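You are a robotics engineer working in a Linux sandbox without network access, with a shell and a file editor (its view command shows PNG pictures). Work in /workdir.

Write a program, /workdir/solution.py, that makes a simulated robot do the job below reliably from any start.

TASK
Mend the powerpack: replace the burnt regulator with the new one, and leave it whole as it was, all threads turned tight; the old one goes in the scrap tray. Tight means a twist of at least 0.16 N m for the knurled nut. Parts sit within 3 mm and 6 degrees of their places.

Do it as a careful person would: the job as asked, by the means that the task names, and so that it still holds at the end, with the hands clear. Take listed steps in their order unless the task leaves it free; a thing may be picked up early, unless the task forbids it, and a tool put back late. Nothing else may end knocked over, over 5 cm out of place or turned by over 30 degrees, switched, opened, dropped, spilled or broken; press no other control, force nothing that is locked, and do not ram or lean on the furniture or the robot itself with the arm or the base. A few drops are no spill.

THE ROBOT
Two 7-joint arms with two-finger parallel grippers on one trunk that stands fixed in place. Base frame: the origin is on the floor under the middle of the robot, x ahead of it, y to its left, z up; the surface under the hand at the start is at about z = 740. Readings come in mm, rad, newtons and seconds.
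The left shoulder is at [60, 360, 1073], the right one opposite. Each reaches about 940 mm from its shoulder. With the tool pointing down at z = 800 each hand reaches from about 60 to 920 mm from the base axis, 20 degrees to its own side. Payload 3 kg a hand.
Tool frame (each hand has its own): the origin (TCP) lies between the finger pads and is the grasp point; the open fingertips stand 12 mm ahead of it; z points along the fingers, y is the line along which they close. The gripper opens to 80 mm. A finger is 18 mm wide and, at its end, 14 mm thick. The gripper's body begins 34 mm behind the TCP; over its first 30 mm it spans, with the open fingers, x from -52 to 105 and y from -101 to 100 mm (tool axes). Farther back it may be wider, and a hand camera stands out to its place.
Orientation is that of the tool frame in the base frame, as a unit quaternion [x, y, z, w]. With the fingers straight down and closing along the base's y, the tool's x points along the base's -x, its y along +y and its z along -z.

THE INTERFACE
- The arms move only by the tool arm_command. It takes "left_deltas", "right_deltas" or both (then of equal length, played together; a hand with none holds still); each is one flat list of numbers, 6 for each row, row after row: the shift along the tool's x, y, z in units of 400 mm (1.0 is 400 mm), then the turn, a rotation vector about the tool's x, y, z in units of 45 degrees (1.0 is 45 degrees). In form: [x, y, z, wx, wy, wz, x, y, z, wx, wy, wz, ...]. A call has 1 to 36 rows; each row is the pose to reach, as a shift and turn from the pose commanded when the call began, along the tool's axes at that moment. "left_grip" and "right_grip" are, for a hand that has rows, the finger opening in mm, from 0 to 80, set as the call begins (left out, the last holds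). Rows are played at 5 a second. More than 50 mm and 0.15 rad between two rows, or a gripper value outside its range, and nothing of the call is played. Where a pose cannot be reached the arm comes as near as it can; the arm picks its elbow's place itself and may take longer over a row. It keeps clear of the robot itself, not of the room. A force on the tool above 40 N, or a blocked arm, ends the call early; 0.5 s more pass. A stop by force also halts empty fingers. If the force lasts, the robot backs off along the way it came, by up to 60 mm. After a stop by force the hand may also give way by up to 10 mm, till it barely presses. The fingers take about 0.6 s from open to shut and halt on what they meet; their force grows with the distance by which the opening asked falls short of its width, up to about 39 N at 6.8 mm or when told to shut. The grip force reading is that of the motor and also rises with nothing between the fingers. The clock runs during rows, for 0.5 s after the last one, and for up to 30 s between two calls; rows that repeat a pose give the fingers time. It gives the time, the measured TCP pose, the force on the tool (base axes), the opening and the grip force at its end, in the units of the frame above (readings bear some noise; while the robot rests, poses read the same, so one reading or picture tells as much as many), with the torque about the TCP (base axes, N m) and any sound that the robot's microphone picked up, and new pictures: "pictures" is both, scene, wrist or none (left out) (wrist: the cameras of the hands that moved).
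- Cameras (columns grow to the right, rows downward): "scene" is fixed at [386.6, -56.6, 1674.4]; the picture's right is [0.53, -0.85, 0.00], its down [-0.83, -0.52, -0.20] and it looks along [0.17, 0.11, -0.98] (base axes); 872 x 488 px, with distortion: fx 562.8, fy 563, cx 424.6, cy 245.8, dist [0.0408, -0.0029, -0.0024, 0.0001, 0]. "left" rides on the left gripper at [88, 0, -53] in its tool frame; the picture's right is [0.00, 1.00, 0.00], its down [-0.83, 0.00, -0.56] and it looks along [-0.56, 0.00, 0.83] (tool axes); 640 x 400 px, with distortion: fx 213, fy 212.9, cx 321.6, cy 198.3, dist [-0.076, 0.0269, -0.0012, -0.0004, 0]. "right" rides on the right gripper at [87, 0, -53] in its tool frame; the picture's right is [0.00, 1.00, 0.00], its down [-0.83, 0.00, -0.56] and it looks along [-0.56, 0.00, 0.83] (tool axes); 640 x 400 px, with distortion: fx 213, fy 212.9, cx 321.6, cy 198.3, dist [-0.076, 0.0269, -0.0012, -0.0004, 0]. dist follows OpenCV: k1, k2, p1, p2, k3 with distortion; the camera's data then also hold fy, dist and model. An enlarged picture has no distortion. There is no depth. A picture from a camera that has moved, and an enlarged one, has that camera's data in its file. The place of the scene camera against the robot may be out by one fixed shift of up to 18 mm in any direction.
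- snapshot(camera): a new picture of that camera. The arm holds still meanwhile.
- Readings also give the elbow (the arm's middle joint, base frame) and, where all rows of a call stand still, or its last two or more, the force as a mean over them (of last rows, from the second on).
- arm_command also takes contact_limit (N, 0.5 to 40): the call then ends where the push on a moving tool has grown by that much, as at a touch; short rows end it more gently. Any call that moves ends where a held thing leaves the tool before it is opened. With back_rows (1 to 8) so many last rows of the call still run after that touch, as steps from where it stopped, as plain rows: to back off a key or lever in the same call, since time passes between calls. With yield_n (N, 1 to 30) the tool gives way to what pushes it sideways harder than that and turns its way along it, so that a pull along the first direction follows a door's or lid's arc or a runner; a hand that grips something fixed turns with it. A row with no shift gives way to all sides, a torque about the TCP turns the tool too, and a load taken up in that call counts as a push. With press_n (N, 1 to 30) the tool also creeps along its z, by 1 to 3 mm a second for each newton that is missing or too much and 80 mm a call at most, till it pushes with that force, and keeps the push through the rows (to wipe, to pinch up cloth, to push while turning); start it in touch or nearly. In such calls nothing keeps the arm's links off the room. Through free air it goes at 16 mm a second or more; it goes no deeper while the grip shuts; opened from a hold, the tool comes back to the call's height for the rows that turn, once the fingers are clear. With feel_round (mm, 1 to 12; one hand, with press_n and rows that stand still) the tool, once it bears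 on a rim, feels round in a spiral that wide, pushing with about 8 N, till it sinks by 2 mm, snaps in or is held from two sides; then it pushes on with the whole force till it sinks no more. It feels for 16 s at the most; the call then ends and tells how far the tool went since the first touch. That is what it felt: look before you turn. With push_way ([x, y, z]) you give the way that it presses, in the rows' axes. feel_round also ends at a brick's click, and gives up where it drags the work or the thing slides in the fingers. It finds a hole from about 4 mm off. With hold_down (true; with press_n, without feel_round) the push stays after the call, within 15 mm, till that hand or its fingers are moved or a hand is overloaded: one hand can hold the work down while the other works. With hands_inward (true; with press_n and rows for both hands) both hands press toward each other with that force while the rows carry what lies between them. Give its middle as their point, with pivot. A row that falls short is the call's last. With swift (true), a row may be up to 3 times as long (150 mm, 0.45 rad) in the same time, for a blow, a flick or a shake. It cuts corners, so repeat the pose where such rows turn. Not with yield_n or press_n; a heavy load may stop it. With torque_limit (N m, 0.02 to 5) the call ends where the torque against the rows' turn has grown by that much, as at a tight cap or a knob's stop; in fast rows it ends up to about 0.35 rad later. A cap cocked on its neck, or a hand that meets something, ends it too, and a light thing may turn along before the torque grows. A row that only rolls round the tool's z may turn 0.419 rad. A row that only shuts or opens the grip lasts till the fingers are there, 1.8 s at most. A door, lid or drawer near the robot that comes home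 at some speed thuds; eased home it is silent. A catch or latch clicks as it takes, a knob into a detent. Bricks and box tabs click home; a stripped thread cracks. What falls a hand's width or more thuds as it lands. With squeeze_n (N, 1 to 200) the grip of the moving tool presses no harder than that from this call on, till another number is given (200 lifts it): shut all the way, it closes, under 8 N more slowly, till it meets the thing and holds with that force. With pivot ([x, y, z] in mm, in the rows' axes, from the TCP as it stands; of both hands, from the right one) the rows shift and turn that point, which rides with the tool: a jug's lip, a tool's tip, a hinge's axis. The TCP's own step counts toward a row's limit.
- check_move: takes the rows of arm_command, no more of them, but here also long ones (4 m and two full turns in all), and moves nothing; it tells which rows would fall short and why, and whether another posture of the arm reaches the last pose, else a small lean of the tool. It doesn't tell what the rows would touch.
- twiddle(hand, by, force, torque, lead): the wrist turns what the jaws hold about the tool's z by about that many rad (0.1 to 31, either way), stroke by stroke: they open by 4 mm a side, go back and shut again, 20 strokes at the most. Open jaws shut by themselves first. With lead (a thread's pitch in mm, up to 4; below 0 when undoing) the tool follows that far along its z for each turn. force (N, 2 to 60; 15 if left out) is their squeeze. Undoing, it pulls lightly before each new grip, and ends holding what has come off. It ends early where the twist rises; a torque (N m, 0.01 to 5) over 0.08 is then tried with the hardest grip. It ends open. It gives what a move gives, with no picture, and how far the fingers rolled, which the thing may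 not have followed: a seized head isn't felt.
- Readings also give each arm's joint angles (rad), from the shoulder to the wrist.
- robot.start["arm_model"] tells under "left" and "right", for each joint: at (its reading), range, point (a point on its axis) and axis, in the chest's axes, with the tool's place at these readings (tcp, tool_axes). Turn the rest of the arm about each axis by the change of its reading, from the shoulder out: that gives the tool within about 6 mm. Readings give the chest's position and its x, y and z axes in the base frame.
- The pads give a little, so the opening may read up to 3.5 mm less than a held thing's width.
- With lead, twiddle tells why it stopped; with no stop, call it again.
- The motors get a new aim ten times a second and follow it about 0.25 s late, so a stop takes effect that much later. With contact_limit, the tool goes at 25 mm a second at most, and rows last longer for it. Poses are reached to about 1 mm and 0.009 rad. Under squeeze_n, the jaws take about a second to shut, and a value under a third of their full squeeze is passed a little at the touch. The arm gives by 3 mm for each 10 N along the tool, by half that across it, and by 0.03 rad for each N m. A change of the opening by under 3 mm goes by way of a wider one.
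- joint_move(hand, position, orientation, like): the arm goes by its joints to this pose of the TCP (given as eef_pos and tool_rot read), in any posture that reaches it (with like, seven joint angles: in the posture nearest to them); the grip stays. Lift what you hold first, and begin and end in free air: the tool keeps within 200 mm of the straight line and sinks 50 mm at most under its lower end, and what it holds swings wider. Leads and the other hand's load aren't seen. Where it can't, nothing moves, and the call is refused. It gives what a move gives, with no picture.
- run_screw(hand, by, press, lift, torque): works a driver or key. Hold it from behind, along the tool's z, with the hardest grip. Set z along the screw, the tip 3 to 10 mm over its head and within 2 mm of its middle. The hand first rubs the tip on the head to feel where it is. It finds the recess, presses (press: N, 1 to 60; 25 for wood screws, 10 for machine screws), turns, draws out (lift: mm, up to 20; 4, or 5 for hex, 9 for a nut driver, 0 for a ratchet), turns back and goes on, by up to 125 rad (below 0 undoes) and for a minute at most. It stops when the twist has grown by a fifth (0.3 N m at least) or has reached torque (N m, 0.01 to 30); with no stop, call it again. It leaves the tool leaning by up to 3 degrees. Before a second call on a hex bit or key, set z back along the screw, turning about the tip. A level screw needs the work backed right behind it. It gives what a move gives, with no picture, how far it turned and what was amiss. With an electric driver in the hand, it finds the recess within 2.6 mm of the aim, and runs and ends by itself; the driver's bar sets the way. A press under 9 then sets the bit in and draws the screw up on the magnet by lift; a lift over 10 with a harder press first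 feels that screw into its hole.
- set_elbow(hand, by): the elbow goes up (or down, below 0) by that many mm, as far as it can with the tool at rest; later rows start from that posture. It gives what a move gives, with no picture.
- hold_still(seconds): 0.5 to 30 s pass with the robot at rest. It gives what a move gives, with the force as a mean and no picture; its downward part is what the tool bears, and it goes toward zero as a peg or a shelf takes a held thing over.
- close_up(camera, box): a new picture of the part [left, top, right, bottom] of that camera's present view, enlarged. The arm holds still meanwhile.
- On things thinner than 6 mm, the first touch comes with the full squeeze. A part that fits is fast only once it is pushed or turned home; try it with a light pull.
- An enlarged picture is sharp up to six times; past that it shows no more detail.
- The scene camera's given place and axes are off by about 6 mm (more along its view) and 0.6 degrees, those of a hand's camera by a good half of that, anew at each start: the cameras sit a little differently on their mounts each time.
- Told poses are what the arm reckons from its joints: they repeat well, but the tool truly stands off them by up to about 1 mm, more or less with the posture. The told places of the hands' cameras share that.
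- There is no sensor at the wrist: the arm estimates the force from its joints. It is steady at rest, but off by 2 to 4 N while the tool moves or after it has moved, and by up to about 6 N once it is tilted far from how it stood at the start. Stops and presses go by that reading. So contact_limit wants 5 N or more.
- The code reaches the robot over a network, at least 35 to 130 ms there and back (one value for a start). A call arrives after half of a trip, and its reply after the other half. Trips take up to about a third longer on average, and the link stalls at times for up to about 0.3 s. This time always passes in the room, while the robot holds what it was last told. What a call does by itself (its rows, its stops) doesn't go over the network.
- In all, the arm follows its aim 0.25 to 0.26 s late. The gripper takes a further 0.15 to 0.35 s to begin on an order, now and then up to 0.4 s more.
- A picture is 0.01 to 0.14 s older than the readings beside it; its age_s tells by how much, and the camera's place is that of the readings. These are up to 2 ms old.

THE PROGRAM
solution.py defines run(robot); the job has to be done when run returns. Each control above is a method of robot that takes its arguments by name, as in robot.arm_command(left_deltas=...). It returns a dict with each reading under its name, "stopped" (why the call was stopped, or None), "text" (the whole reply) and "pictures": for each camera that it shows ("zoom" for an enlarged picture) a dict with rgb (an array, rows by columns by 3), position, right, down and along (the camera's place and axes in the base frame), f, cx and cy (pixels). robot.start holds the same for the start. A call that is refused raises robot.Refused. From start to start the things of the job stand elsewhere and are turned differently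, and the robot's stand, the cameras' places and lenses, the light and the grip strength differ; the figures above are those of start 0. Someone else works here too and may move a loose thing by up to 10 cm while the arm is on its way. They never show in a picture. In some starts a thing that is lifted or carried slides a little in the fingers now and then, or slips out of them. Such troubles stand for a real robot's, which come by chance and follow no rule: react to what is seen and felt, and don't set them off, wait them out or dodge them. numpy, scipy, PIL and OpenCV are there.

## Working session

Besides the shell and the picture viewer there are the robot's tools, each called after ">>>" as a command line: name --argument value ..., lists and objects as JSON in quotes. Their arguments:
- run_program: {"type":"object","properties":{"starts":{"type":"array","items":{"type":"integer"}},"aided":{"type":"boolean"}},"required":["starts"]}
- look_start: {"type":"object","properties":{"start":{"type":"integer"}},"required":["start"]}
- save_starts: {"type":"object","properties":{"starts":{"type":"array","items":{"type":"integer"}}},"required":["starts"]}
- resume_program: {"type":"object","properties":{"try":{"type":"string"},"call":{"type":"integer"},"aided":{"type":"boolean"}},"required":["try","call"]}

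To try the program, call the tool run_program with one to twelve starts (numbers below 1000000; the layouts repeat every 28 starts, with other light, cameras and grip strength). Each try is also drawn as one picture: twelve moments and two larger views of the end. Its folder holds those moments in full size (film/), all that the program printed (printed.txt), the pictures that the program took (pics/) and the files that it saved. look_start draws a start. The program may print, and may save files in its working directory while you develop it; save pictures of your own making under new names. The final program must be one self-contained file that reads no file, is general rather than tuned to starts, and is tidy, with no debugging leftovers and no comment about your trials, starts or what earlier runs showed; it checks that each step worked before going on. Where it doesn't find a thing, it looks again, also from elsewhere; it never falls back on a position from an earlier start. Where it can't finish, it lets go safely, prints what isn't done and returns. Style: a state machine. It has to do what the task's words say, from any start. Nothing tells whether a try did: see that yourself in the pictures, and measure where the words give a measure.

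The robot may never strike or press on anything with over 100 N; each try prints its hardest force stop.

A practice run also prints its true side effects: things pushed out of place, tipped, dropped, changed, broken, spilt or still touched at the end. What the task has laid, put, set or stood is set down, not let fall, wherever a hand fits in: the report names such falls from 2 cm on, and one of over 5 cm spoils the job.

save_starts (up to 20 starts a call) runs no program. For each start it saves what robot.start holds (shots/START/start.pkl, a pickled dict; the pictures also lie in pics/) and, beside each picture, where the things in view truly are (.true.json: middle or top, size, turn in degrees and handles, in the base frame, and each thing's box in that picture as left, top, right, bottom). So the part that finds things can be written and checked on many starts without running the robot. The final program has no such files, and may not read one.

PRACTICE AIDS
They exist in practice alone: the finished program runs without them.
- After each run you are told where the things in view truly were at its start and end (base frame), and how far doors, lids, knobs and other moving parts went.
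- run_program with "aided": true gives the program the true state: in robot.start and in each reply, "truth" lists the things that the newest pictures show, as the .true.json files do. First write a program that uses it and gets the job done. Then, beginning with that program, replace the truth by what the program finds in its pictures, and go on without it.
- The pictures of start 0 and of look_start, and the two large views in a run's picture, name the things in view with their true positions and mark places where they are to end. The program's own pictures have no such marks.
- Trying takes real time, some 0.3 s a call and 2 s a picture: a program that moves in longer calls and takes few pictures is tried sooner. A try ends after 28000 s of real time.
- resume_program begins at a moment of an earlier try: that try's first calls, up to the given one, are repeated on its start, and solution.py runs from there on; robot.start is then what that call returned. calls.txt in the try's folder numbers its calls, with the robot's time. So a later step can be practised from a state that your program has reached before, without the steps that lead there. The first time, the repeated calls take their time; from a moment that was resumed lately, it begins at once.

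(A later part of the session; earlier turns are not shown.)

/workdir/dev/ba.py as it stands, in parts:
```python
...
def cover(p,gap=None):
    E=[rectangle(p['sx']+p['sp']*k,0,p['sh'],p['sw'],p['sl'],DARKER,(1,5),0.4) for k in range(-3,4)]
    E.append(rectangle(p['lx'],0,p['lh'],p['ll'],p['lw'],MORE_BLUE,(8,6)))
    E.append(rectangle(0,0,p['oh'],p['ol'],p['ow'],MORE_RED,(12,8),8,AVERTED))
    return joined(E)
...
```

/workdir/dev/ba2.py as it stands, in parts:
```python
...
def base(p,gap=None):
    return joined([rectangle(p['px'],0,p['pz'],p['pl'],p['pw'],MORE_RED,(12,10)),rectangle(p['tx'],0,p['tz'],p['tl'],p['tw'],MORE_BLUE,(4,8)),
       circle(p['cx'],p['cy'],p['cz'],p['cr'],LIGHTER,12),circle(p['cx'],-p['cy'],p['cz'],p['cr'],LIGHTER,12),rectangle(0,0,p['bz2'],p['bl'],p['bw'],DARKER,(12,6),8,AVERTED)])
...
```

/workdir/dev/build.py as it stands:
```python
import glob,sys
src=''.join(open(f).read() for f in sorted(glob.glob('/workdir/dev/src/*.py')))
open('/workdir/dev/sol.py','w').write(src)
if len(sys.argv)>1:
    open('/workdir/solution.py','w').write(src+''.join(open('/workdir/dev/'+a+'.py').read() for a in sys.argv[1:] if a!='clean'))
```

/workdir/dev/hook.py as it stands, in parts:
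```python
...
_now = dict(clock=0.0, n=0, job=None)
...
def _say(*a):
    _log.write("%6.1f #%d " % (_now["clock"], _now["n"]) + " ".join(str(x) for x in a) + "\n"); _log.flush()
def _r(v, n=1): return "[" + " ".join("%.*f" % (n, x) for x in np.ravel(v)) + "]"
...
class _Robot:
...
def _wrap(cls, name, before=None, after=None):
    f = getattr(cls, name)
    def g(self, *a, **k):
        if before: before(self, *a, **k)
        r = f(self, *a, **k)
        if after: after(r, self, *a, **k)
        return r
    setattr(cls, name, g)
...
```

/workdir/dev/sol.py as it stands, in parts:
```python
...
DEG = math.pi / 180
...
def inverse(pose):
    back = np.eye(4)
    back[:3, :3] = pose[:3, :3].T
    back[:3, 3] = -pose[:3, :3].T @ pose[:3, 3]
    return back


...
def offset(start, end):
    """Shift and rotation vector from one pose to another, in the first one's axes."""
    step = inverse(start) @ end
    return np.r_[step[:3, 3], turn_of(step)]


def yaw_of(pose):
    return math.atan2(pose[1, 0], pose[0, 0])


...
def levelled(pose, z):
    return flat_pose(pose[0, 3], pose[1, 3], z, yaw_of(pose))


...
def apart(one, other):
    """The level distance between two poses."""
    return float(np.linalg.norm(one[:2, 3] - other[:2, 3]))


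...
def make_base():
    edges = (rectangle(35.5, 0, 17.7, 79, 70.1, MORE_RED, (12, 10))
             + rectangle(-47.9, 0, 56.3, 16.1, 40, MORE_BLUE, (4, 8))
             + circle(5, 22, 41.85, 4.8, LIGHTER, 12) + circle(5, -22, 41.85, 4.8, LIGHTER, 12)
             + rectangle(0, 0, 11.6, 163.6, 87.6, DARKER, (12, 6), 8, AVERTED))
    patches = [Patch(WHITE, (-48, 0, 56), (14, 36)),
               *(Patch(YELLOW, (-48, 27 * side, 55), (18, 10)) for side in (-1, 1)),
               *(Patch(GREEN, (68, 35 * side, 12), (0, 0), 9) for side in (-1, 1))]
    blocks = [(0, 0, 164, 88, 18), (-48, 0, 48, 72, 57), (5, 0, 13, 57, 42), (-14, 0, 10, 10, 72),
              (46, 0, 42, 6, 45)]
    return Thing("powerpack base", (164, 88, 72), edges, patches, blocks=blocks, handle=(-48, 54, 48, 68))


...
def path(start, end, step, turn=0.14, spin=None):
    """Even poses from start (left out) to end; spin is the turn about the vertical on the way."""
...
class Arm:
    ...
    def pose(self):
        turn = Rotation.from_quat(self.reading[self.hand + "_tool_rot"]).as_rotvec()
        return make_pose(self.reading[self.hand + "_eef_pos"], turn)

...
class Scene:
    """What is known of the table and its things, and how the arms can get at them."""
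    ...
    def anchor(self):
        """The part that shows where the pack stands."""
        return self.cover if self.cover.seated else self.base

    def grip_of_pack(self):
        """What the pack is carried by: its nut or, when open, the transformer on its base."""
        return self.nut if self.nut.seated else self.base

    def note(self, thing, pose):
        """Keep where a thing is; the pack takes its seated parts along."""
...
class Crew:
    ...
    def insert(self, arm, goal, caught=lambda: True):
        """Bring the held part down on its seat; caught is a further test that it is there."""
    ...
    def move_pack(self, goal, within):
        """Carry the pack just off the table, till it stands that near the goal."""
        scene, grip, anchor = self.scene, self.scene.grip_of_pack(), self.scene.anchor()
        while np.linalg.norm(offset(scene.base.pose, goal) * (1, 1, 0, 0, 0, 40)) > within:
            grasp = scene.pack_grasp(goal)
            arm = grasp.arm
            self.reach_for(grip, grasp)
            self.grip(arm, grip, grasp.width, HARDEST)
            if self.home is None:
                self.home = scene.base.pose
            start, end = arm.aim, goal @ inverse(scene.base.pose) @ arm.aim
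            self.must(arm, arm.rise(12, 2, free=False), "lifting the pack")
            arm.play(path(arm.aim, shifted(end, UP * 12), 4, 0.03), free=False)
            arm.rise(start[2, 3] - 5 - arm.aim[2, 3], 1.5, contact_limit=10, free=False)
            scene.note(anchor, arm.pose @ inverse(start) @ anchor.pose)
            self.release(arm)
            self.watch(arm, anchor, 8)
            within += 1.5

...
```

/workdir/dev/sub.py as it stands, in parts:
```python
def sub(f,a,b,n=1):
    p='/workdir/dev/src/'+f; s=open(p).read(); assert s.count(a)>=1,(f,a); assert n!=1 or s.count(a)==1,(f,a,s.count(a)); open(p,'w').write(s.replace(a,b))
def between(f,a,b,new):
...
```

View /workdir/view/basegrip.png

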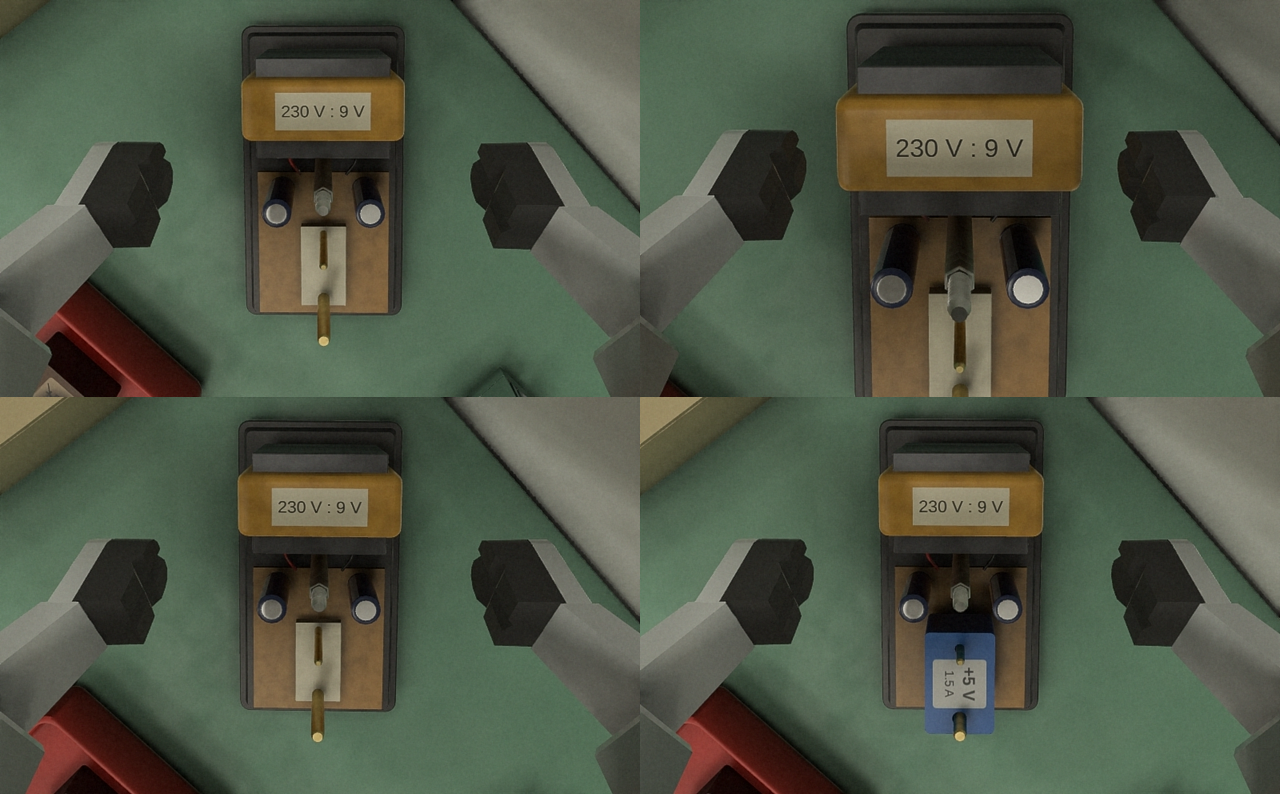

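```bash
cd /workdir; python3 - <<'E'
import sys; sys.path.insert(0,'/workdir/dev')
from sub import *
sub('25_things.py','handle=(-48, 54, 48, 68)','handle=(-44, 54, 48, 70)')
sub('60_crew.py','scene.note(anchor, arm.pose @ inverse(start) @ anchor.pose)','scene.note(anchor, levelled(arm.pose @ inverse(start) @ anchor.pose, anchor.pose[2, 3]))')
E
cat > dev/hemmed.py <<'E'


_block = {}
_takes = Scene.takes
def _takes2(self, part):
    want = {"FIT_SINK": self.sink, "START_NUT": self.nut}.get(_now.get("state"))
    if part is want and not part.seated and _block.get(part.name) != "done":
        stood = _block.setdefault(part.name, self.base.pose)
        if apart(stood, self.base.pose) < 22 or self.cover.seated: return []
    return _takes(self, part)
Scene.takes = _takes2
_wrap(Crew, "take", after=lambda r, s, thing, grasp: thing.name in _block and _block.update({thing.name: "done"}))
_wrap(Scene, "place_off", after=lambda p, s, part: _say("PLACE_OFF", part.name, _r(offset(s.base.pose, p)[:2], 0)))
_wrap(Scene, "pack_grasp", after=lambda g, s, goal: _say("PACK_GRASP", s.grip_of_pack().name, g.arm.hand, "turn %.0f lean %.0f cost %.0f" % (yaw_of(g.hold) / DEG, g.lean / DEG, g.cost), "to go", _r(offset(s.base.pose, goal) * [1, 1, 1, 57, 57, 57])))
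E
python3 dev/build.py hook hemmed; awk 'length>118' dev/sol.py
```

```text
(no output)
```

>>> run_program --starts '[1,2,5,3]' --aided true

```text
start 1: the program crashed; ended at 305 s after 231 calls; force stops 0; side effects: none; picture: runs/039_start1/film.png
truly, at the start (base frame, mm): powerpack base middle [638.0, -39.0, 776.0], turned -177.0 degrees; new regulator middle [394.0, 18.0, 748.0], turned -143.0 degrees; powerpack cover middle [638.0, -39.0, 785.0], turned -177.0 degrees; knurled nut middle [652.0, -38.0, 812.0], turned -177.0 degrees; scrap top [503.0, 105.0, 744.0], turned -131.0 degrees; scrap tray middle [503.0, 105.0, 752.0], turned -131.0 degrees
truly, at the end (base frame, mm): powerpack base middle [638.0, -39.0, 776.0], turned -177.0 degrees; new regulator middle [593.0, -42.0, 769.0], turned -177.0 degrees; heat sink middle [580.0, 214.0, 751.0], turned -132.0 degrees; powerpack cover middle [784.0, 146.0, 773.0], turned -132.0 degrees; knurled nut middle [455.0, -45.0, 747.0], turned -118.0 degrees; burnt regulator middle [503.0, 105.0, 752.0], turned -131.0 degrees; scrap top [503.0, 105.0, 744.0], turned -131.0 degrees; scrap tray middle [503.0, 105.0, 752.0], turned -131.0 degrees
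Traceback (most recent call last):
  File "solution.py", line 2115, in run
    try: _run(_Robot(robot))
         ~~~~^^^^^^^^^^^^^^^
  File "solution.py", line 2001, in run
    getattr(job, state.name.lower())()
    ~~~~~~~~~~~~~~~~~~~~~~~~~~~~~~~~^^
  File "solution.py", line 2063, in g
    r = f(self, *a, **k)
  File "solution.py", line 1860, in fit_sink
    self.fit(self.scene.sink)
    ~~~~~~~~^^^^^^^^^^^^^^^^^
  File "solution.py", line 1918, in fit
    self.make_ready(part)
    ~~~~~~~~~~~~~~~^^^^^^
  File "solution.py", line 1744, in make_ready
    if self.clear_way(thing):
       ~~~~~~~~~~~~~~^^^^^^^
  File "solution.py", line 1734, in clear_way
    if not scene.takes(part):
           ~~~~~~~~~~~^^^^^^
  File "solution.py", line 2125, in _takes2
    if part is want and not part.seated and _block.get(part.name) != "done":
                                            ^^^^^^^^^^^^^^^^^^^^^^^^^^^^^^^
ValueError: The truth value of an array with more than one element is ambiguous. Use a.any() or a.all()

start 2: the program crashed; ended at 286 s after 218 calls; force stops 0; side effects: none; picture: runs/039_start2/film.png
truly, at the start (base frame, mm): powerpack base middle [715.0, -18.0, 776.0], turned -141.0 degrees; new regulator middle [542.0, -29.0, 748.0], turned -128.0 degrees; powerpack cover middle [715.0, -18.0, 785.0], turned -141.0 degrees; knurled nut middle [726.0, -9.0, 812.0], turned -141.0 degrees; scrap top [859.0, 124.0, 744.0], turned -135.0 degrees; scrap tray middle [859.0, 124.0, 752.0], turned -135.0 degrees
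truly, at the end (base frame, mm): powerpack base middle [715.0, -18.0, 776.0], turned -141.0 degrees; new regulator middle [679.0, -46.0, 769.0], turned -141.0 degrees; heat sink middle [533.0, -150.0, 751.0], turned 129.0 degrees; powerpack cover middle [771.0, -115.0, 773.0], turned -141.0 degrees; knurled nut middle [488.0, -104.0, 747.0], turned -35.0 degrees; burnt regulator middle [855.0, 115.0, 752.0], turned 132.0 degrees; scrap top [859.0, 124.0, 744.0], turned -135.0 degrees; scrap tray middle [859.0, 124.0, 752.0], turned -135.0 degrees
Setback while trying to undo the nut and lay it aside: the right arm stopped lowering the knurled nut: stopped in row 14 (right hand): the held thing left the tool; the commanded pose is now the measured one.
Traceback (most recent call last):
  File "solution.py", line 2115, in run
    try: _run(_Robot(robot))
         ~~~~^^^^^^^^^^^^^^^
  File "solution.py", line 2001, in run
    getattr(job, state.name.lower())()
    ~~~~~~~~~~~~~~~~~~~~~~~~~~~~~~~~^^
  File "solution.py", line 2063, in g
    r = f(self, *a, **k)
  File "solution.py", line 1860, in fit_sink
    self.fit(self.scene.sink)
    ~~~~~~~~^^^^^^^^^^^^^^^^^
  File "solution.py", line 1918, in fit
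    self.make_ready(part)
    ~~~~~~~~~~~~~~~^^^^^^
  File "solution.py", line 1744, in make_ready
    if self.clear_way(thing):
       ~~~~~~~~~~~~~~^^^^^^^
  File "solution.py", line 1734, in clear_way
    if not scene.takes(part):
           ~~~~~~~~~~~^^^^^^
  File "solution.py", line 2125, in _takes2
    if part is want and not part.seated and _block.get(part.name) != "done":
                                            ^^^^^^^^^^^^^^^^^^^^^^^^^^^^^^^
ValueError: The truth value of an array with more than one element is ambiguous. Use a.any() or a.all()

start 5: the program crashed; ended at 242 s after 189 calls; force stops 0; side effects: none; picture: runs/039_start5/film.png
truly, at the start (base frame, mm): powerpack base middle [729.0, -59.0, 776.0], turned -150.0 degrees; new regulator middle [596.0, -151.0, 748.0], turned -89.0 degrees; powerpack cover middle [729.0, -59.0, 785.0], turned -150.0 degrees; knurled nut middle [741.0, -52.0, 812.0], turned -150.0 degrees; scrap top [859.0, 124.0, 744.0], turned -135.0 degrees
truly, at the end (base frame, mm): powerpack base middle [729.0, -59.0, 776.0], turned -150.0 degrees; new regulator middle [690.0, -82.0, 769.0], turned -150.0 degrees; powerpack cover middle [634.0, 39.0, 773.0], turned -135.0 degrees; knurled nut middle [624.0, -245.0, 747.0], turned 127.0 degrees; burnt regulator middle [844.0, 110.0, 752.0], turned 134.0 degrees; scrap top [859.0, 124.0, 744.0], turned -135.0 degrees; scrap tray middle [859.0, 124.0, 752.0], turned -135.0 degrees
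Traceback (most recent call last):
  File "solution.py", line 2115, in run
    try: _run(_Robot(robot))
         ~~~~^^^^^^^^^^^^^^^
  File "solution.py", line 2001, in run
    getattr(job, state.name.lower())()
    ~~~~~~~~~~~~~~~~~~~~~~~~~~~~~~~~^^
  File "solution.py", line 2063, in g
    r = f(self, *a, **k)
  File "solution.py", line 1860, in fit_sink
    self.fit(self.scene.sink)
    ~~~~~~~~^^^^^^^^^^^^^^^^^
  File "solution.py", line 1918, in fit
    self.make_ready(part)
    ~~~~~~~~~~~~~~~^^^^^^
  File "solution.py", line 1744, in make_ready
    if self.clear_way(thing):
       ~~~~~~~~~~~~~~^^^^^^^
  File "solution.py", line 1734, in clear_way
    if not scene.takes(part):
           ~~~~~~~~~~~^^^^^^
  File "solution.py", line 2125, in _takes2
    if part is want and not part.seated and _block.get(part.name) != "done":
                                            ^^^^^^^^^^^^^^^^^^^^^^^^^^^^^^^
ValueError: The truth value of an array with more than one element is ambiguous. Use a.any() or a.all()

start 3: the program crashed; ended at 304 s after 228 calls; force stops 0; side effects: none; picture: runs/039_start3/film.png
truly, at the start (base frame, mm): powerpack base middle [521.0, -556.0, 776.0], turned -171.0 degrees; new regulator middle [329.0, -490.0, 748.0], turned 130.0 degrees; powerpack cover middle [521.0, -556.0, 785.0], turned -171.0 degrees; knurled nut middle [535.0, -554.0, 812.0], turned -171.0 degrees; scrap top [527.0, -393.0, 744.0], turned -33.0 degrees; scrap tray middle [527.0, -393.0, 752.0], turned -33.0 degrees
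truly, at the end (base frame, mm): powerpack base middle [521.0, -556.0, 776.0], turned -171.0 degrees; new regulator middle [476.0, -563.0, 769.0], turned -171.0 degrees; heat sink middle [767.0, -351.0, 751.0], turned -171.0 degrees; powerpack cover middle [720.0, -544.0, 773.0], turned -172.0 degrees; knurled nut middle [669.0, -352.0, 747.0], turned 140.0 degrees; burnt regulator middle [527.0, -393.0, 752.0], turned 147.0 degrees; scrap top [527.0, -393.0, 744.0], turned -33.0 degrees; scrap tray middle [527.0, -393.0, 752.0], turned -33.0 degrees
Setback while trying to seat the new regulator: the new regulator was not where it had been seen.
Traceback (most recent call last):
  File "solution.py", line 2115, in run
    try: _run(_Robot(robot))
         ~~~~^^^^^^^^^^^^^^^
  File "solution.py", line 2001, in run
    getattr(job, state.name.lower())()
    ~~~~~~~~~~~~~~~~~~~~~~~~~~~~~~~~^^
  File "solution.py", line 2063, in g
    r = f(self, *a, **k)
  File "solution.py", line 1860, in fit_sink
    self.fit(self.scene.sink)
    ~~~~~~~~^^^^^^^^^^^^^^^^^
  File "solution.py", line 1918, in fit
    self.make_ready(part)
    ~~~~~~~~~~~~~~~^^^^^^
  File "solution.py", line 1744, in make_ready
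    if self.clear_way(thing):
       ~~~~~~~~~~~~~~^^^^^^^
  File "solution.py", line 1734, in clear_way
    if not scene.takes(part):
           ~~~~~~~~~~~^^^^^^
  File "solution.py", line 2125, in _takes2
    if part is want and not part.seated and _block.get(part.name) != "done":
                                            ^^^^^^^^^^^^^^^^^^^^^^^^^^^^^^^
ValueError: The truth value of an array with more than one element is ambiguous. Use a.any() or a.all()
```

```bash
cd /workdir; cat > dev/hemmed.py <<'E'


_block, _freed = {}, set()
_takes = Scene.takes
def _takes2(self, part):
    want = {"FIT_SINK": self.sink, "START_NUT": self.nut}.get(_now.get("state"))
    if part is want and not part.seated and part.name not in _freed:
        stood = _block.setdefault(part.name, self.base.pose)
        if apart(stood, self.base.pose) < 22 or self.cover.seated: return []
    return _takes(self, part)
Scene.takes = _takes2
_wrap(Crew, "take", after=lambda r, s, thing, grasp: thing.name in _block and _freed.add(thing.name))
_wrap(Scene, "place_off", after=lambda p, s, part: _say("PLACE_OFF", part.name, _r(offset(s.base.pose, p)[:2], 0)))
_wrap(Scene, "pack_grasp", after=lambda g, s, goal: _say("PACK_GRASP", s.grip_of_pack().name, g.arm.hand, "turn %.0f lean %.0f cost %.0f" % (yaw_of(g.hold) / DEG, g.lean / DEG, g.cost), "to go", _r(offset(s.base.pose, goal) * [1, 1, 1, 57, 57, 57])))
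E
python3 dev/build.py hook hemmed; grep -n "handle=(-44" dev/src/25_things.py; grep -n "levelled(arm.pose" dev/src/60_crew.py; ls runs | tail -4
```

```text
119:    return Thing("powerpack base", (164, 88, 72), edges, patches, blocks=blocks, handle=(-44, 54, 48, 70))
344:            scene.note(anchor, levelled(arm.pose @ inverse(start) @ anchor.pose, anchor.pose[2, 3]))
039_start1
039_start2
039_start3
039_start5
```

>>> run_program --starts '[1,2,5,3]' --aided true

```text
start 1: the program ran to its end; ended at 751 s after 529 calls; force stops 0; side effects: none; picture: runs/040_start1/film.png
truly, at the start (base frame, mm): powerpack base middle [638.0, -39.0, 776.0], turned -177.0 degrees; new regulator middle [394.0, 18.0, 748.0], turned -143.0 degrees; powerpack cover middle [638.0, -39.0, 785.0], turned -177.0 degrees; knurled nut middle [652.0, -38.0, 812.0], turned -177.0 degrees; scrap top [503.0, 105.0, 744.0], turned -131.0 degrees; scrap tray middle [503.0, 105.0, 752.0], turned -131.0 degrees
truly, at the end (base frame, mm): powerpack base middle [638.0, -39.0, 776.0], turned -176.0 degrees; new regulator middle [593.0, -42.0, 769.0], turned -177.0 degrees; heat sink middle [593.0, -42.0, 788.0], turned -177.0 degrees; powerpack cover middle [638.0, -40.0, 785.0], turned -176.0 degrees; knurled nut middle [652.0, -39.0, 812.0], turned 76.0 degrees; burnt regulator middle [502.0, 105.0, 752.0], turned -131.0 degrees; scrap top [503.0, 105.0, 744.0], turned -131.0 degrees
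Setback while trying to seat the heat sink: the left arm stopped on its way: stopped in row 11 (left hand): the held thing left the tool; the commanded pose is now the measured one.
The powerpack is mended.

start 2: the program ran to its end; ended at 770 s after 564 calls; force stops 0; side effects: none; picture: runs/040_start2/film.png
truly, at the start (base frame, mm): powerpack base middle [715.0, -18.0, 776.0], turned -141.0 degrees; new regulator middle [542.0, -29.0, 748.0], turned -128.0 degrees; powerpack cover middle [715.0, -18.0, 785.0], turned -141.0 degrees; knurled nut middle [726.0, -9.0, 812.0], turned -141.0 degrees; scrap top [859.0, 124.0, 744.0], turned -135.0 degrees; scrap tray middle [859.0, 124.0, 752.0], turned -135.0 degrees
truly, at the end (base frame, mm): powerpack base middle [715.0, -18.0, 776.0], turned -141.0 degrees; new regulator middle [679.0, -47.0, 769.0], turned -141.0 degrees; powerpack cover middle [715.0, -18.0, 785.0], turned -141.0 degrees; knurled nut middle [726.0, -9.0, 812.0], turned -158.0 degrees; burnt regulator middle [850.0, 120.0, 752.0], turned 134.0 degrees; scrap top [859.0, 124.0, 744.0], turned -135.0 degrees
Setback while trying to seat the heat sink: the right arm stopped lifting the heat sink: stopped in row 5 (right hand): the held thing left the tool; the commanded pose is now the measured one.
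Setback while trying to seat the heat sink: the right arm stopped lifting the heat sink: stopped in row 5 (right hand): the held thing left the tool; the commanded pose is now the measured one.
The powerpack is mended.

start 5: the program ran to its end; ended at 655 s after 503 calls; force stops 0; side effects: none; picture: runs/040_start5/film.png
truly, at the start (base frame, mm): powerpack base middle [729.0, -59.0, 776.0], turned -150.0 degrees; new regulator middle [596.0, -151.0, 748.0], turned -89.0 degrees; powerpack cover middle [729.0, -59.0, 785.0], turned -150.0 degrees; knurled nut middle [741.0, -52.0, 812.0], turned -150.0 degrees; scrap top [859.0, 124.0, 744.0], turned -135.0 degrees
truly, at the end (base frame, mm): powerpack base middle [730.0, -58.0, 776.0], turned -152.0 degrees; new regulator middle [689.0, -80.0, 769.0], turned -152.0 degrees; powerpack cover middle [730.0, -58.0, 785.0], turned -152.0 degrees; knurled nut middle [742.0, -52.0, 812.0], turned -19.0 degrees; burnt regulator middle [845.0, 112.0, 752.0], turned 133.0 degrees; scrap top [859.0, 124.0, 744.0], turned -135.0 degrees
The powerpack is mended.

start 3: the program ran to its end; ended at 748 s after 537 calls; force stops 0; side effects: none; picture: runs/040_start3/film.png
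truly, at the start (base frame, mm): powerpack base middle [521.0, -556.0, 776.0], turned -171.0 degrees; new regulator middle [329.0, -490.0, 748.0], turned 130.0 degrees; powerpack cover middle [521.0, -556.0, 785.0], turned -171.0 degrees; knurled nut middle [535.0, -554.0, 812.0], turned -171.0 degrees; scrap top [527.0, -393.0, 744.0], turned -33.0 degrees; scrap tray middle [527.0, -393.0, 752.0], turned -33.0 degrees
truly, at the end (base frame, mm): powerpack base middle [520.0, -557.0, 776.0], turned -171.0 degrees; new regulator middle [475.0, -564.0, 769.0], turned -172.0 degrees; powerpack cover middle [520.0, -557.0, 785.0], turned -171.0 degrees; knurled nut middle [534.0, -555.0, 812.0], turned -43.0 degrees; burnt regulator middle [526.0, -392.0, 752.0], turned 147.0 degrees; scrap top [527.0, -393.0, 744.0], turned -33.0 degrees
The powerpack is mended.
```

```bash
cd /workdir; python3 dev/sum.py runs/040_start* | grep -v "TRUTH moved \(new\|heat\)" | cut -c1-200 | head -80; grep -h "PACK_GRASP" runs/040_*/log.txt | cut -c1-140
```

```text
### 040_start1  750.5 #529 END real 1258
   FIT_SINK #215 l 12 {} [745.4 128.9 899.7] yaw -156 F [-0.2 -0.5 0.5] Tz -0.11 gap 0.0 25.0 J[0.4 0.7 -0.0 1.4 0.0 1.0 0.7] E[315 268 1256] STOP row 11 (left hand): the held thing left the tool; the
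   FIT_SINK #215 !!!!! SETBACK the left arm stopped on its way: row 11 (left hand): the held thing left the tool; the commanded pose is now the measured one
   FIT_SINK #223 TRUTH moved powerpack base [638.0, -39.0, 776.0] -177.0 -> [639.0, -40.0, 787.0] -177.0 3
   FIT_SINK #224 TRUTH moved powerpack base [639.0, -40.0, 787.0] -177.0 -> [611.0, -49.0, 786.0] -177.0 2
   FIT_SINK #225 TRUTH moved powerpack base [611.0, -49.0, 786.0] -177.0 -> [611.0, -49.0, 776.0] -177.0 0
   START_NUT #324 TRUTH moved powerpack base [613.0, -50.0, 780.0] -177.0 -> [591.0, -69.0, 784.0] -177.0 3
   START_NUT #325 TRUTH moved powerpack base [591.0, -69.0, 784.0] -177.0 -> [590.0, -69.0, 778.0] -177.0 1
   elbow 999 set_elbow 2
### 040_start2  770.1 #564 END real 1280
   FIT_NEW #184 lower new regulator height 25.1 off [-0.7 1.7 25.1 0.0 0.0 -0.2]
   FIT_NEW #188 lower new regulator height 25.1 off [0.5 -0.5 25.1 0.0 0.0 -0.2]
   FIT_SINK #222 TRUTH moved powerpack base [715.0, -18.0, 776.0] -141.0 -> [715.0, -18.0, 788.0] -141.0 0
   FIT_SINK #223 TRUTH moved powerpack base [715.0, -18.0, 788.0] -141.0 -> [701.0, 10.0, 787.0] -141.0 0
   FIT_SINK #224 TRUTH moved powerpack base [701.0, 10.0, 787.0] -141.0 -> [701.0, 9.0, 776.0] -141.0 0
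   FIT_SINK #238 r 5 {} [781.6 -149.7 854.6] yaw 129 F [0.3 1.0 -1.1] Tz -0.01 gap 1.8 0.0 J[0.3 0.9 -0.0 1.3 0.0 1.0 1.2] E[344 -271 1208] STOP row 5 (right hand): the held thing left the tool; the c
   FIT_SINK #238 !!!!! SETBACK the right arm stopped lifting the heat sink: row 5 (right hand): the held thing left the tool; the commanded pose is now the measured one
   FIT_SINK #256 r 5 {} [782.0 -149.5 854.7] yaw 129 F [-1.4 0.3 -1.0] Tz 0.06 gap 3.1 0.2 J[0.3 0.9 -0.1 1.3 0.1 1.0 1.1] E[344 -268 1205] STOP row 5 (right hand): the held thing left the tool; the c
   FIT_SINK #256 !!!!! SETBACK the right arm stopped lifting the heat sink: row 5 (right hand): the held thing left the tool; the commanded pose is now the measured one
   FIT_SINK #261 glance knurled nut share 0.35/46 NONE m-4 step [-1.6 5.8 -0.0] 0.0 ERR [298.1 -55.8 -0.0] yaw 0.0 tilt 0.0/0
   FIT_SINK #262 glance knurled nut share 0.30/46 NONE m-5 step [-1.3 14.7 0.0] 0.0 ERR [270.9 -36.2 0.0] yaw 0.0 tilt 0.0/0
   FIT_SINK #263 glance knurled nut share 0.19/47 NONE m-13 step [0.4 15.1 -0.1] 0.0 ERR [316.9 -122.9 -0.1] yaw 0.0 tilt 0.0/0
   FIT_SINK #267 glance knurled nut share 0.21/47 NONE m-11 step [-0.9 1.3 0.0] 0.0 ERR [206.4 317.6 0.0] yaw 0.0 tilt 0.0/0
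   FIT_SINK #268 glance knurled nut share 0.26/46 NONE m-9 step [5.7 -2.6 0.0] 0.0 ERR [208.4 152.4 0.0] yaw 0.0 tilt 0.0/0
   FIT_SINK #269 glance knurled nut share 0.28/46 NONE m-9 step [-2.6 5.6 0.0] -0.0 ERR [261.5 111.7 0.0] yaw 0.0 tilt 0.0/0
   FIT_SINK #274 glance scrap tray share 0.88/16 NONE m7 step [0.0 13.8 0.0] 7.4 ERR [5.8 3.1 0.0] yaw -0.3 tilt 0.0/0
   START_NUT #354 TRUTH moved powerpack base [701.0, 9.0, 776.0] -141.0 -> [701.0, 10.0, 782.0] -141.0 3
   START_NUT #355 TRUTH moved powerpack base [701.0, 10.0, 782.0] -141.0 -> [688.0, 36.0, 785.0] -141.0 3
   START_NUT #356 TRUTH moved powerpack base [688.0, 36.0, 785.0] -141.0 -> [688.0, 36.0, 776.0] -141.0 0
   elbow 999 set_elbow 6
### 040_start3  748.2 #537 END real 1244
   FIT_SINK #226 TRUTH moved powerpack base [521.0, -556.0, 776.0] -171.0 -> [521.0, -556.0, 787.0] -171.0 1
   FIT_SINK #227 TRUTH moved powerpack base [521.0, -556.0, 787.0] -171.0 -> [537.0, -530.0, 787.0] -171.0 0
   FIT_SINK #228 TRUTH moved powerpack base [537.0, -530.0, 787.0] -171.0 -> [536.0, -531.0, 776.0] -172.0 0
   START_NUT #325 TRUTH moved powerpack base [537.0, -531.0, 776.0] -172.0 -> [537.0, -530.0, 784.0] -172.0 4
   START_NUT #326 TRUTH moved powerpack base [537.0, -530.0, 784.0] -172.0 -> [566.0, -520.0, 784.0] -172.0 4
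   START_NUT #327 TRUTH moved powerpack base [566.0, -520.0, 784.0] -172.0 -> [566.0, -521.0, 778.0] -172.0 2
   elbow 999 set_elbow 2
### 040_start5  655.4 #503 END real 1129
   FIT_SINK #202 TRUTH moved powerpack base [729.0, -59.0, 776.0] -150.0 -> [730.0, -60.0, 788.0] -150.0 0
   FIT_SINK #203 TRUTH moved powerpack base [730.0, -60.0, 788.0] -150.0 -> [700.0, -60.0, 788.0] -150.0 0
   FIT_SINK #204 TRUTH moved powerpack base [700.0, -60.0, 788.0] -150.0 -> [700.0, -60.0, 776.0] -150.0 0
   START_NUT #294 TRUTH moved powerpack base [700.0, -60.0, 776.0] -150.0 -> [701.0, -60.0, 784.0] -150.0 1
   START_NUT #295 TRUTH moved powerpack base [701.0, -60.0, 784.0] -150.0 -> [724.0, -41.0, 786.0] -150.0 2
   START_NUT #296 TRUTH moved powerpack base [724.0, -41.0, 786.0] -150.0 -> [724.0, -40.0, 778.0] -150.0 2
   START_NUT #296 r 13 {cl: 10} [761.3 -17.9 798.2] yaw -150 F [1.0 -0.5 -10.8] Tz 0.09 gap 69.9 41.7 J[0.3 1.0 0.2 1.3 -0.2 0.7 0.0] E[350 -246 1169] STOP row 11 (right hand): the force on the tool c
   PUT_BACK #468 r 11 {cl: 10} [740.2 -51.0 819.3] yaw -150 F [1.4 -1.9 -7.7] Tz 0.31 gap 22.8 42.2 J[0.3 0.9 0.1 1.3 -0.1 0.9 -0.0] E[343 -249 1193] STOP row 11 (right hand): the force on the tool ch
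   elbow 999 set_elbow 4
 289.1 #216 PACK_GRASP powerpack base left turn 0 lean -20 cost 12 to go [28.7 8.7 0.0 0.0 0.0 0.0]
 429.1 #316 PACK_GRASP powerpack base left turn 0 lean 0 cost 1 to go [24.0 18.0 0.0 0.0 0.0 0.0]
 689.2 #485 PACK_GRASP knurled nut left turn 0 lean 0 cost 0 to go [-48.3 -26.9 0.1 -0.0 0.1 -0.1]
 283.3 #215 PACK_GRASP powerpack base left turn 0 lean 0 cost 4 to go [-4.6 -29.6 -0.0 0.0 0.0 0.0]
 444.7 #344 PACK_GRASP powerpack base left turn 0 lean 0 cost 3 to go [-4.3 -29.7 0.0 0.0 0.0 0.0]
 710.1 #519 PACK_GRASP knurled nut right turn 0 lean 0 cost 1 to go [14.2 58.7 0.3 0.0 -0.1 0.5]
 306.3 #219 PACK_GRASP powerpack base right turn 0 lean 0 cost 0 to go [-18.7 -23.4 -0.1 0.0 0.0 0.0]
 433.2 #317 PACK_GRASP powerpack base right turn 0 lean 0 cost 0 to go [-29.4 -6.1 0.0 0.0 0.0 0.0]
 692.4 #491 PACK_GRASP knurled nut right turn 0 lean 0 cost 0 to go [50.5 28.7 -0.1 -0.1 0.1 0.1]
 254.6 #195 PACK_GRASP powerpack base right turn 0 lean -10 cost 4 to go [25.9 -15.1 0.1 0.0 0.0 0.0]
 362.9 #287 PACK_GRASP powerpack base right turn 0 lean -10 cost 4 to go [-29.6 -5.1 0.0 0.0 0.0 0.0]
 601.3 #458 PACK_GRASP knurled nut right turn 0 lean 0 cost 0 to go [7.6 17.5 -0.7 0.1 0.1 0.3]
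```

```bash
cd /workdir; awk '/===== FIT_NEW/{p=1} /===== FIT_SINK/{p=0} p' runs/040_start2/log.txt | sed 's/J\[.*E\[[^]]*\]//' | cut -c1-200; grep calibrate runs/040_start2/log.txt
```

```text
 224.7 #167 ===== FIT_NEW turns 6.00 real 430
 224.7 #167 plan new regulator left turn 180 lean 0 skew 0 cost 1  [679 -47 761]
 228.8 #168   l 15 {'left_grip': 43.0} [678.2 -46.5 847.9] yaw 39 F [-1.1 0.3 0.1] Tz 0.19 gap 42.3 0.0    
 228.8 #169 glance powerpack base share 0.89/122  m60 step [1.4 2.4 -0.2] 0.0 ERR [0.7 1.7 -0.2] yaw -0.2 tilt 0.1/0  
 230.5 #170   l 5 {'left_grip': 43.0} [540.2 -27.5 846.9] yaw 52 F [-1.0 -0.8 -0.1] Tz 0.15 gap 42.3 0.1    
 230.5 #171 glance new regulator share 1.00/75  m45 step [2.5 0.2 -0.3] -0.2 ERR [0.6 1.1 -0.3] yaw -0.0 tilt 0.1/0  
 232.2 #172   l 5 {} [542.2 -27.8 779.0] yaw 52 F [-1.3 -0.3 1.9] Tz 0.21 gap 42.3 0.1    
 232.2 #173 glance new regulator share 1.00/75  m45 step [-0.6 -0.7 0.3] 0.0 ERR [0.0 0.4 0.1] yaw -0.0 tilt 0.3/0  
 234.1 #174   l 6 {'contact_limit': 8} [541.8 -28.4 757.5] yaw 52 F [-1.1 0.4 -0.6] Tz 0.31 gap 42.3 0.1    
 236.2 #175   l 1 {'squeeze_n': 25, 'left_grip': 0.0} [542.3 -28.5 757.3] yaw 52 F [-0.8 0.6 1.3] Tz 0.17 gap 33.2 22.0    
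 237.2 #176   l 2 {'contact_limit': 12} [541.9 -29.2 763.2] yaw 52 F [-1.1 0.7 -0.5] Tz -0.01 gap 33.2 21.8    
 238.7 #177   l 5 {} [541.4 -28.7 852.9] yaw 52 F [-0.7 0.0 -0.6] Tz 0.01 gap 33.2 22.2    
 238.7 #178 load new regulator share 1.00/61 step [-0.0 0.1 -0.5] [-0.1 -0.2 0.3] ERR [-0.6 0.3 0.4] yaw 0.0 tilt 0.3/0
 240.5 #179   l 5 {} [678.8 -45.7 852.1] yaw 39 F [-2.1 -0.2 0.8] Tz 0.16 gap 33.2 22.4    
 240.5 #180 load new regulator share 1.00/61 step [0.0 -0.0 0.0] [-0.0 -0.0 0.0] ERR [-0.2 0.2 -0.4] yaw -0.0 tilt 0.1/0
 240.5 #181 glance powerpack base share 0.93/122  m64 step [-0.2 -0.3 0.5] -0.1 ERR [0.5 1.4 0.4] yaw -0.3 tilt 0.2/0 load 
 243.6 #182   l 11 {'contact_limit': 8} [680.8 -44.6 806.4] yaw 38 F [-0.7 -0.5 -0.2] Tz 0.12 gap 33.2 21.8    
 243.6 #183 load new regulator share 1.00/61 step [0.0 0.0 -0.0] [0.1 -0.0 -0.0] ERR [-0.1 0.3 -0.1] yaw -0.4 tilt 0.1/0
 245.9 #184   l 22 {'contact_limit': 9} [681.6 -45.8 803.4] yaw 38 F [-0.4 0.2 -0.6] Tz 0.18 gap 33.2 22.3   STOP stopped in row 8 (left hand): the force on the tool changed by as much as was asked; t
 245.9 #184 lower new regulator height 25.1 off [-0.7 1.7 25.1 0.0 0.0 -0.2]
 245.9 #185 load new regulator share 1.00/61 step [-0.0 0.0 0.0] [0.0 0.0 -0.0] ERR [-0.4 0.1 -0.1] yaw -0.4 tilt 0.1/0
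 246.8 #186   l 1 {} [680.1 -45.5 806.5] yaw 38 F [-1.5 0.9 -1.1] Tz 0.13 gap 33.2 22.0    
 246.8 #187 load new regulator share 1.00/61 step [0.0 -0.0 -0.0] [-0.0 -0.0 -0.0] ERR [0.1 -0.6 -0.0] yaw -0.4 tilt 0.1/0
 249.0 #188   l 22 {'contact_limit': 9} [680.0 -44.3 803.4] yaw 38 F [-1.7 -0.2 1.1] Tz 0.04 gap 33.2 22.1   STOP stopped in row 7 (left hand): the force on the tool changed by as much as was asked; t
 249.0 #188 lower new regulator height 25.1 off [0.5 -0.5 25.1 0.0 0.0 -0.2]
 249.0 #189 load new regulator share 1.00/61 step [-0.0 -0.0 0.0] [-0.0 0.0 -0.0] ERR [0.0 -0.4 -0.1] yaw -0.4 tilt 0.1/0
 250.0 #190   l 1 {} [679.4 -43.6 806.4] yaw 38 F [-1.6 -0.9 -0.3] Tz 0.06 gap 33.2 22.3    
 250.0 #191 load new regulator share 1.00/61 step [-0.0 0.0 0.0] [-0.0 0.0 0.0] ERR [-0.6 0.3 -0.1] yaw -0.4 tilt 0.1/0
 255.7 #192   l 22 {'contact_limit': 9} [678.7 -45.8 778.6] yaw 39 F [-2.2 -0.2 0.5] Tz 0.24 gap 33.2 21.8   STOP stopped in row 22 (left hand): the force on the tool changed by as much as was asked; 
 255.7 #192 lower new regulator height 0.3 off [0.7 -0.1 0.3 0.0 0.1 0.3]
 255.7 #193 load new regulator share 0.72/61 step [0.0 -0.0 -0.0] [-0.0 0.0 -0.0] ERR [-0.2 0.1 0.1] yaw 0.1 tilt 0.2/0
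 257.9 #194   l 1 {'left_grip': 42.0} [679.1 -44.6 778.1] yaw 39 F [-1.5 1.2 0.1] Tz 0.31 gap 42.3 0.1    
 259.4 #195   l 3 {'contact_limit': 10} [678.5 -44.8 800.3] yaw 39 F [-0.5 0.4 0.4] Tz -0.04 gap 42.3 0.1    
 260.3 #196   l 2 {} [679.0 -44.9 848.2] yaw 39 F [-0.9 0.1 0.3] Tz -0.04 gap 42.3 0.1    
 260.3 #197 glance new regulator share 0.89/75  m36 step [-1.0 -0.2 0.1] 0.1 ERR [0.1 0.9 -0.1] yaw -0.1 tilt 0.4/0  REL [0.86 -0.49 0.11 -0.11 0.23 0.12]
   0.0 #1 calibrate left True share 1.00 [-0.72 -1.68 1.77]
   0.0 #2 calibrate right True share 1.00 [-1.23 -1.13 1.33]
```

```bash
cd /workdir; cp -r dev/src dev/src_041; python3 dev/build.py hook
```

```text
(no output)
```

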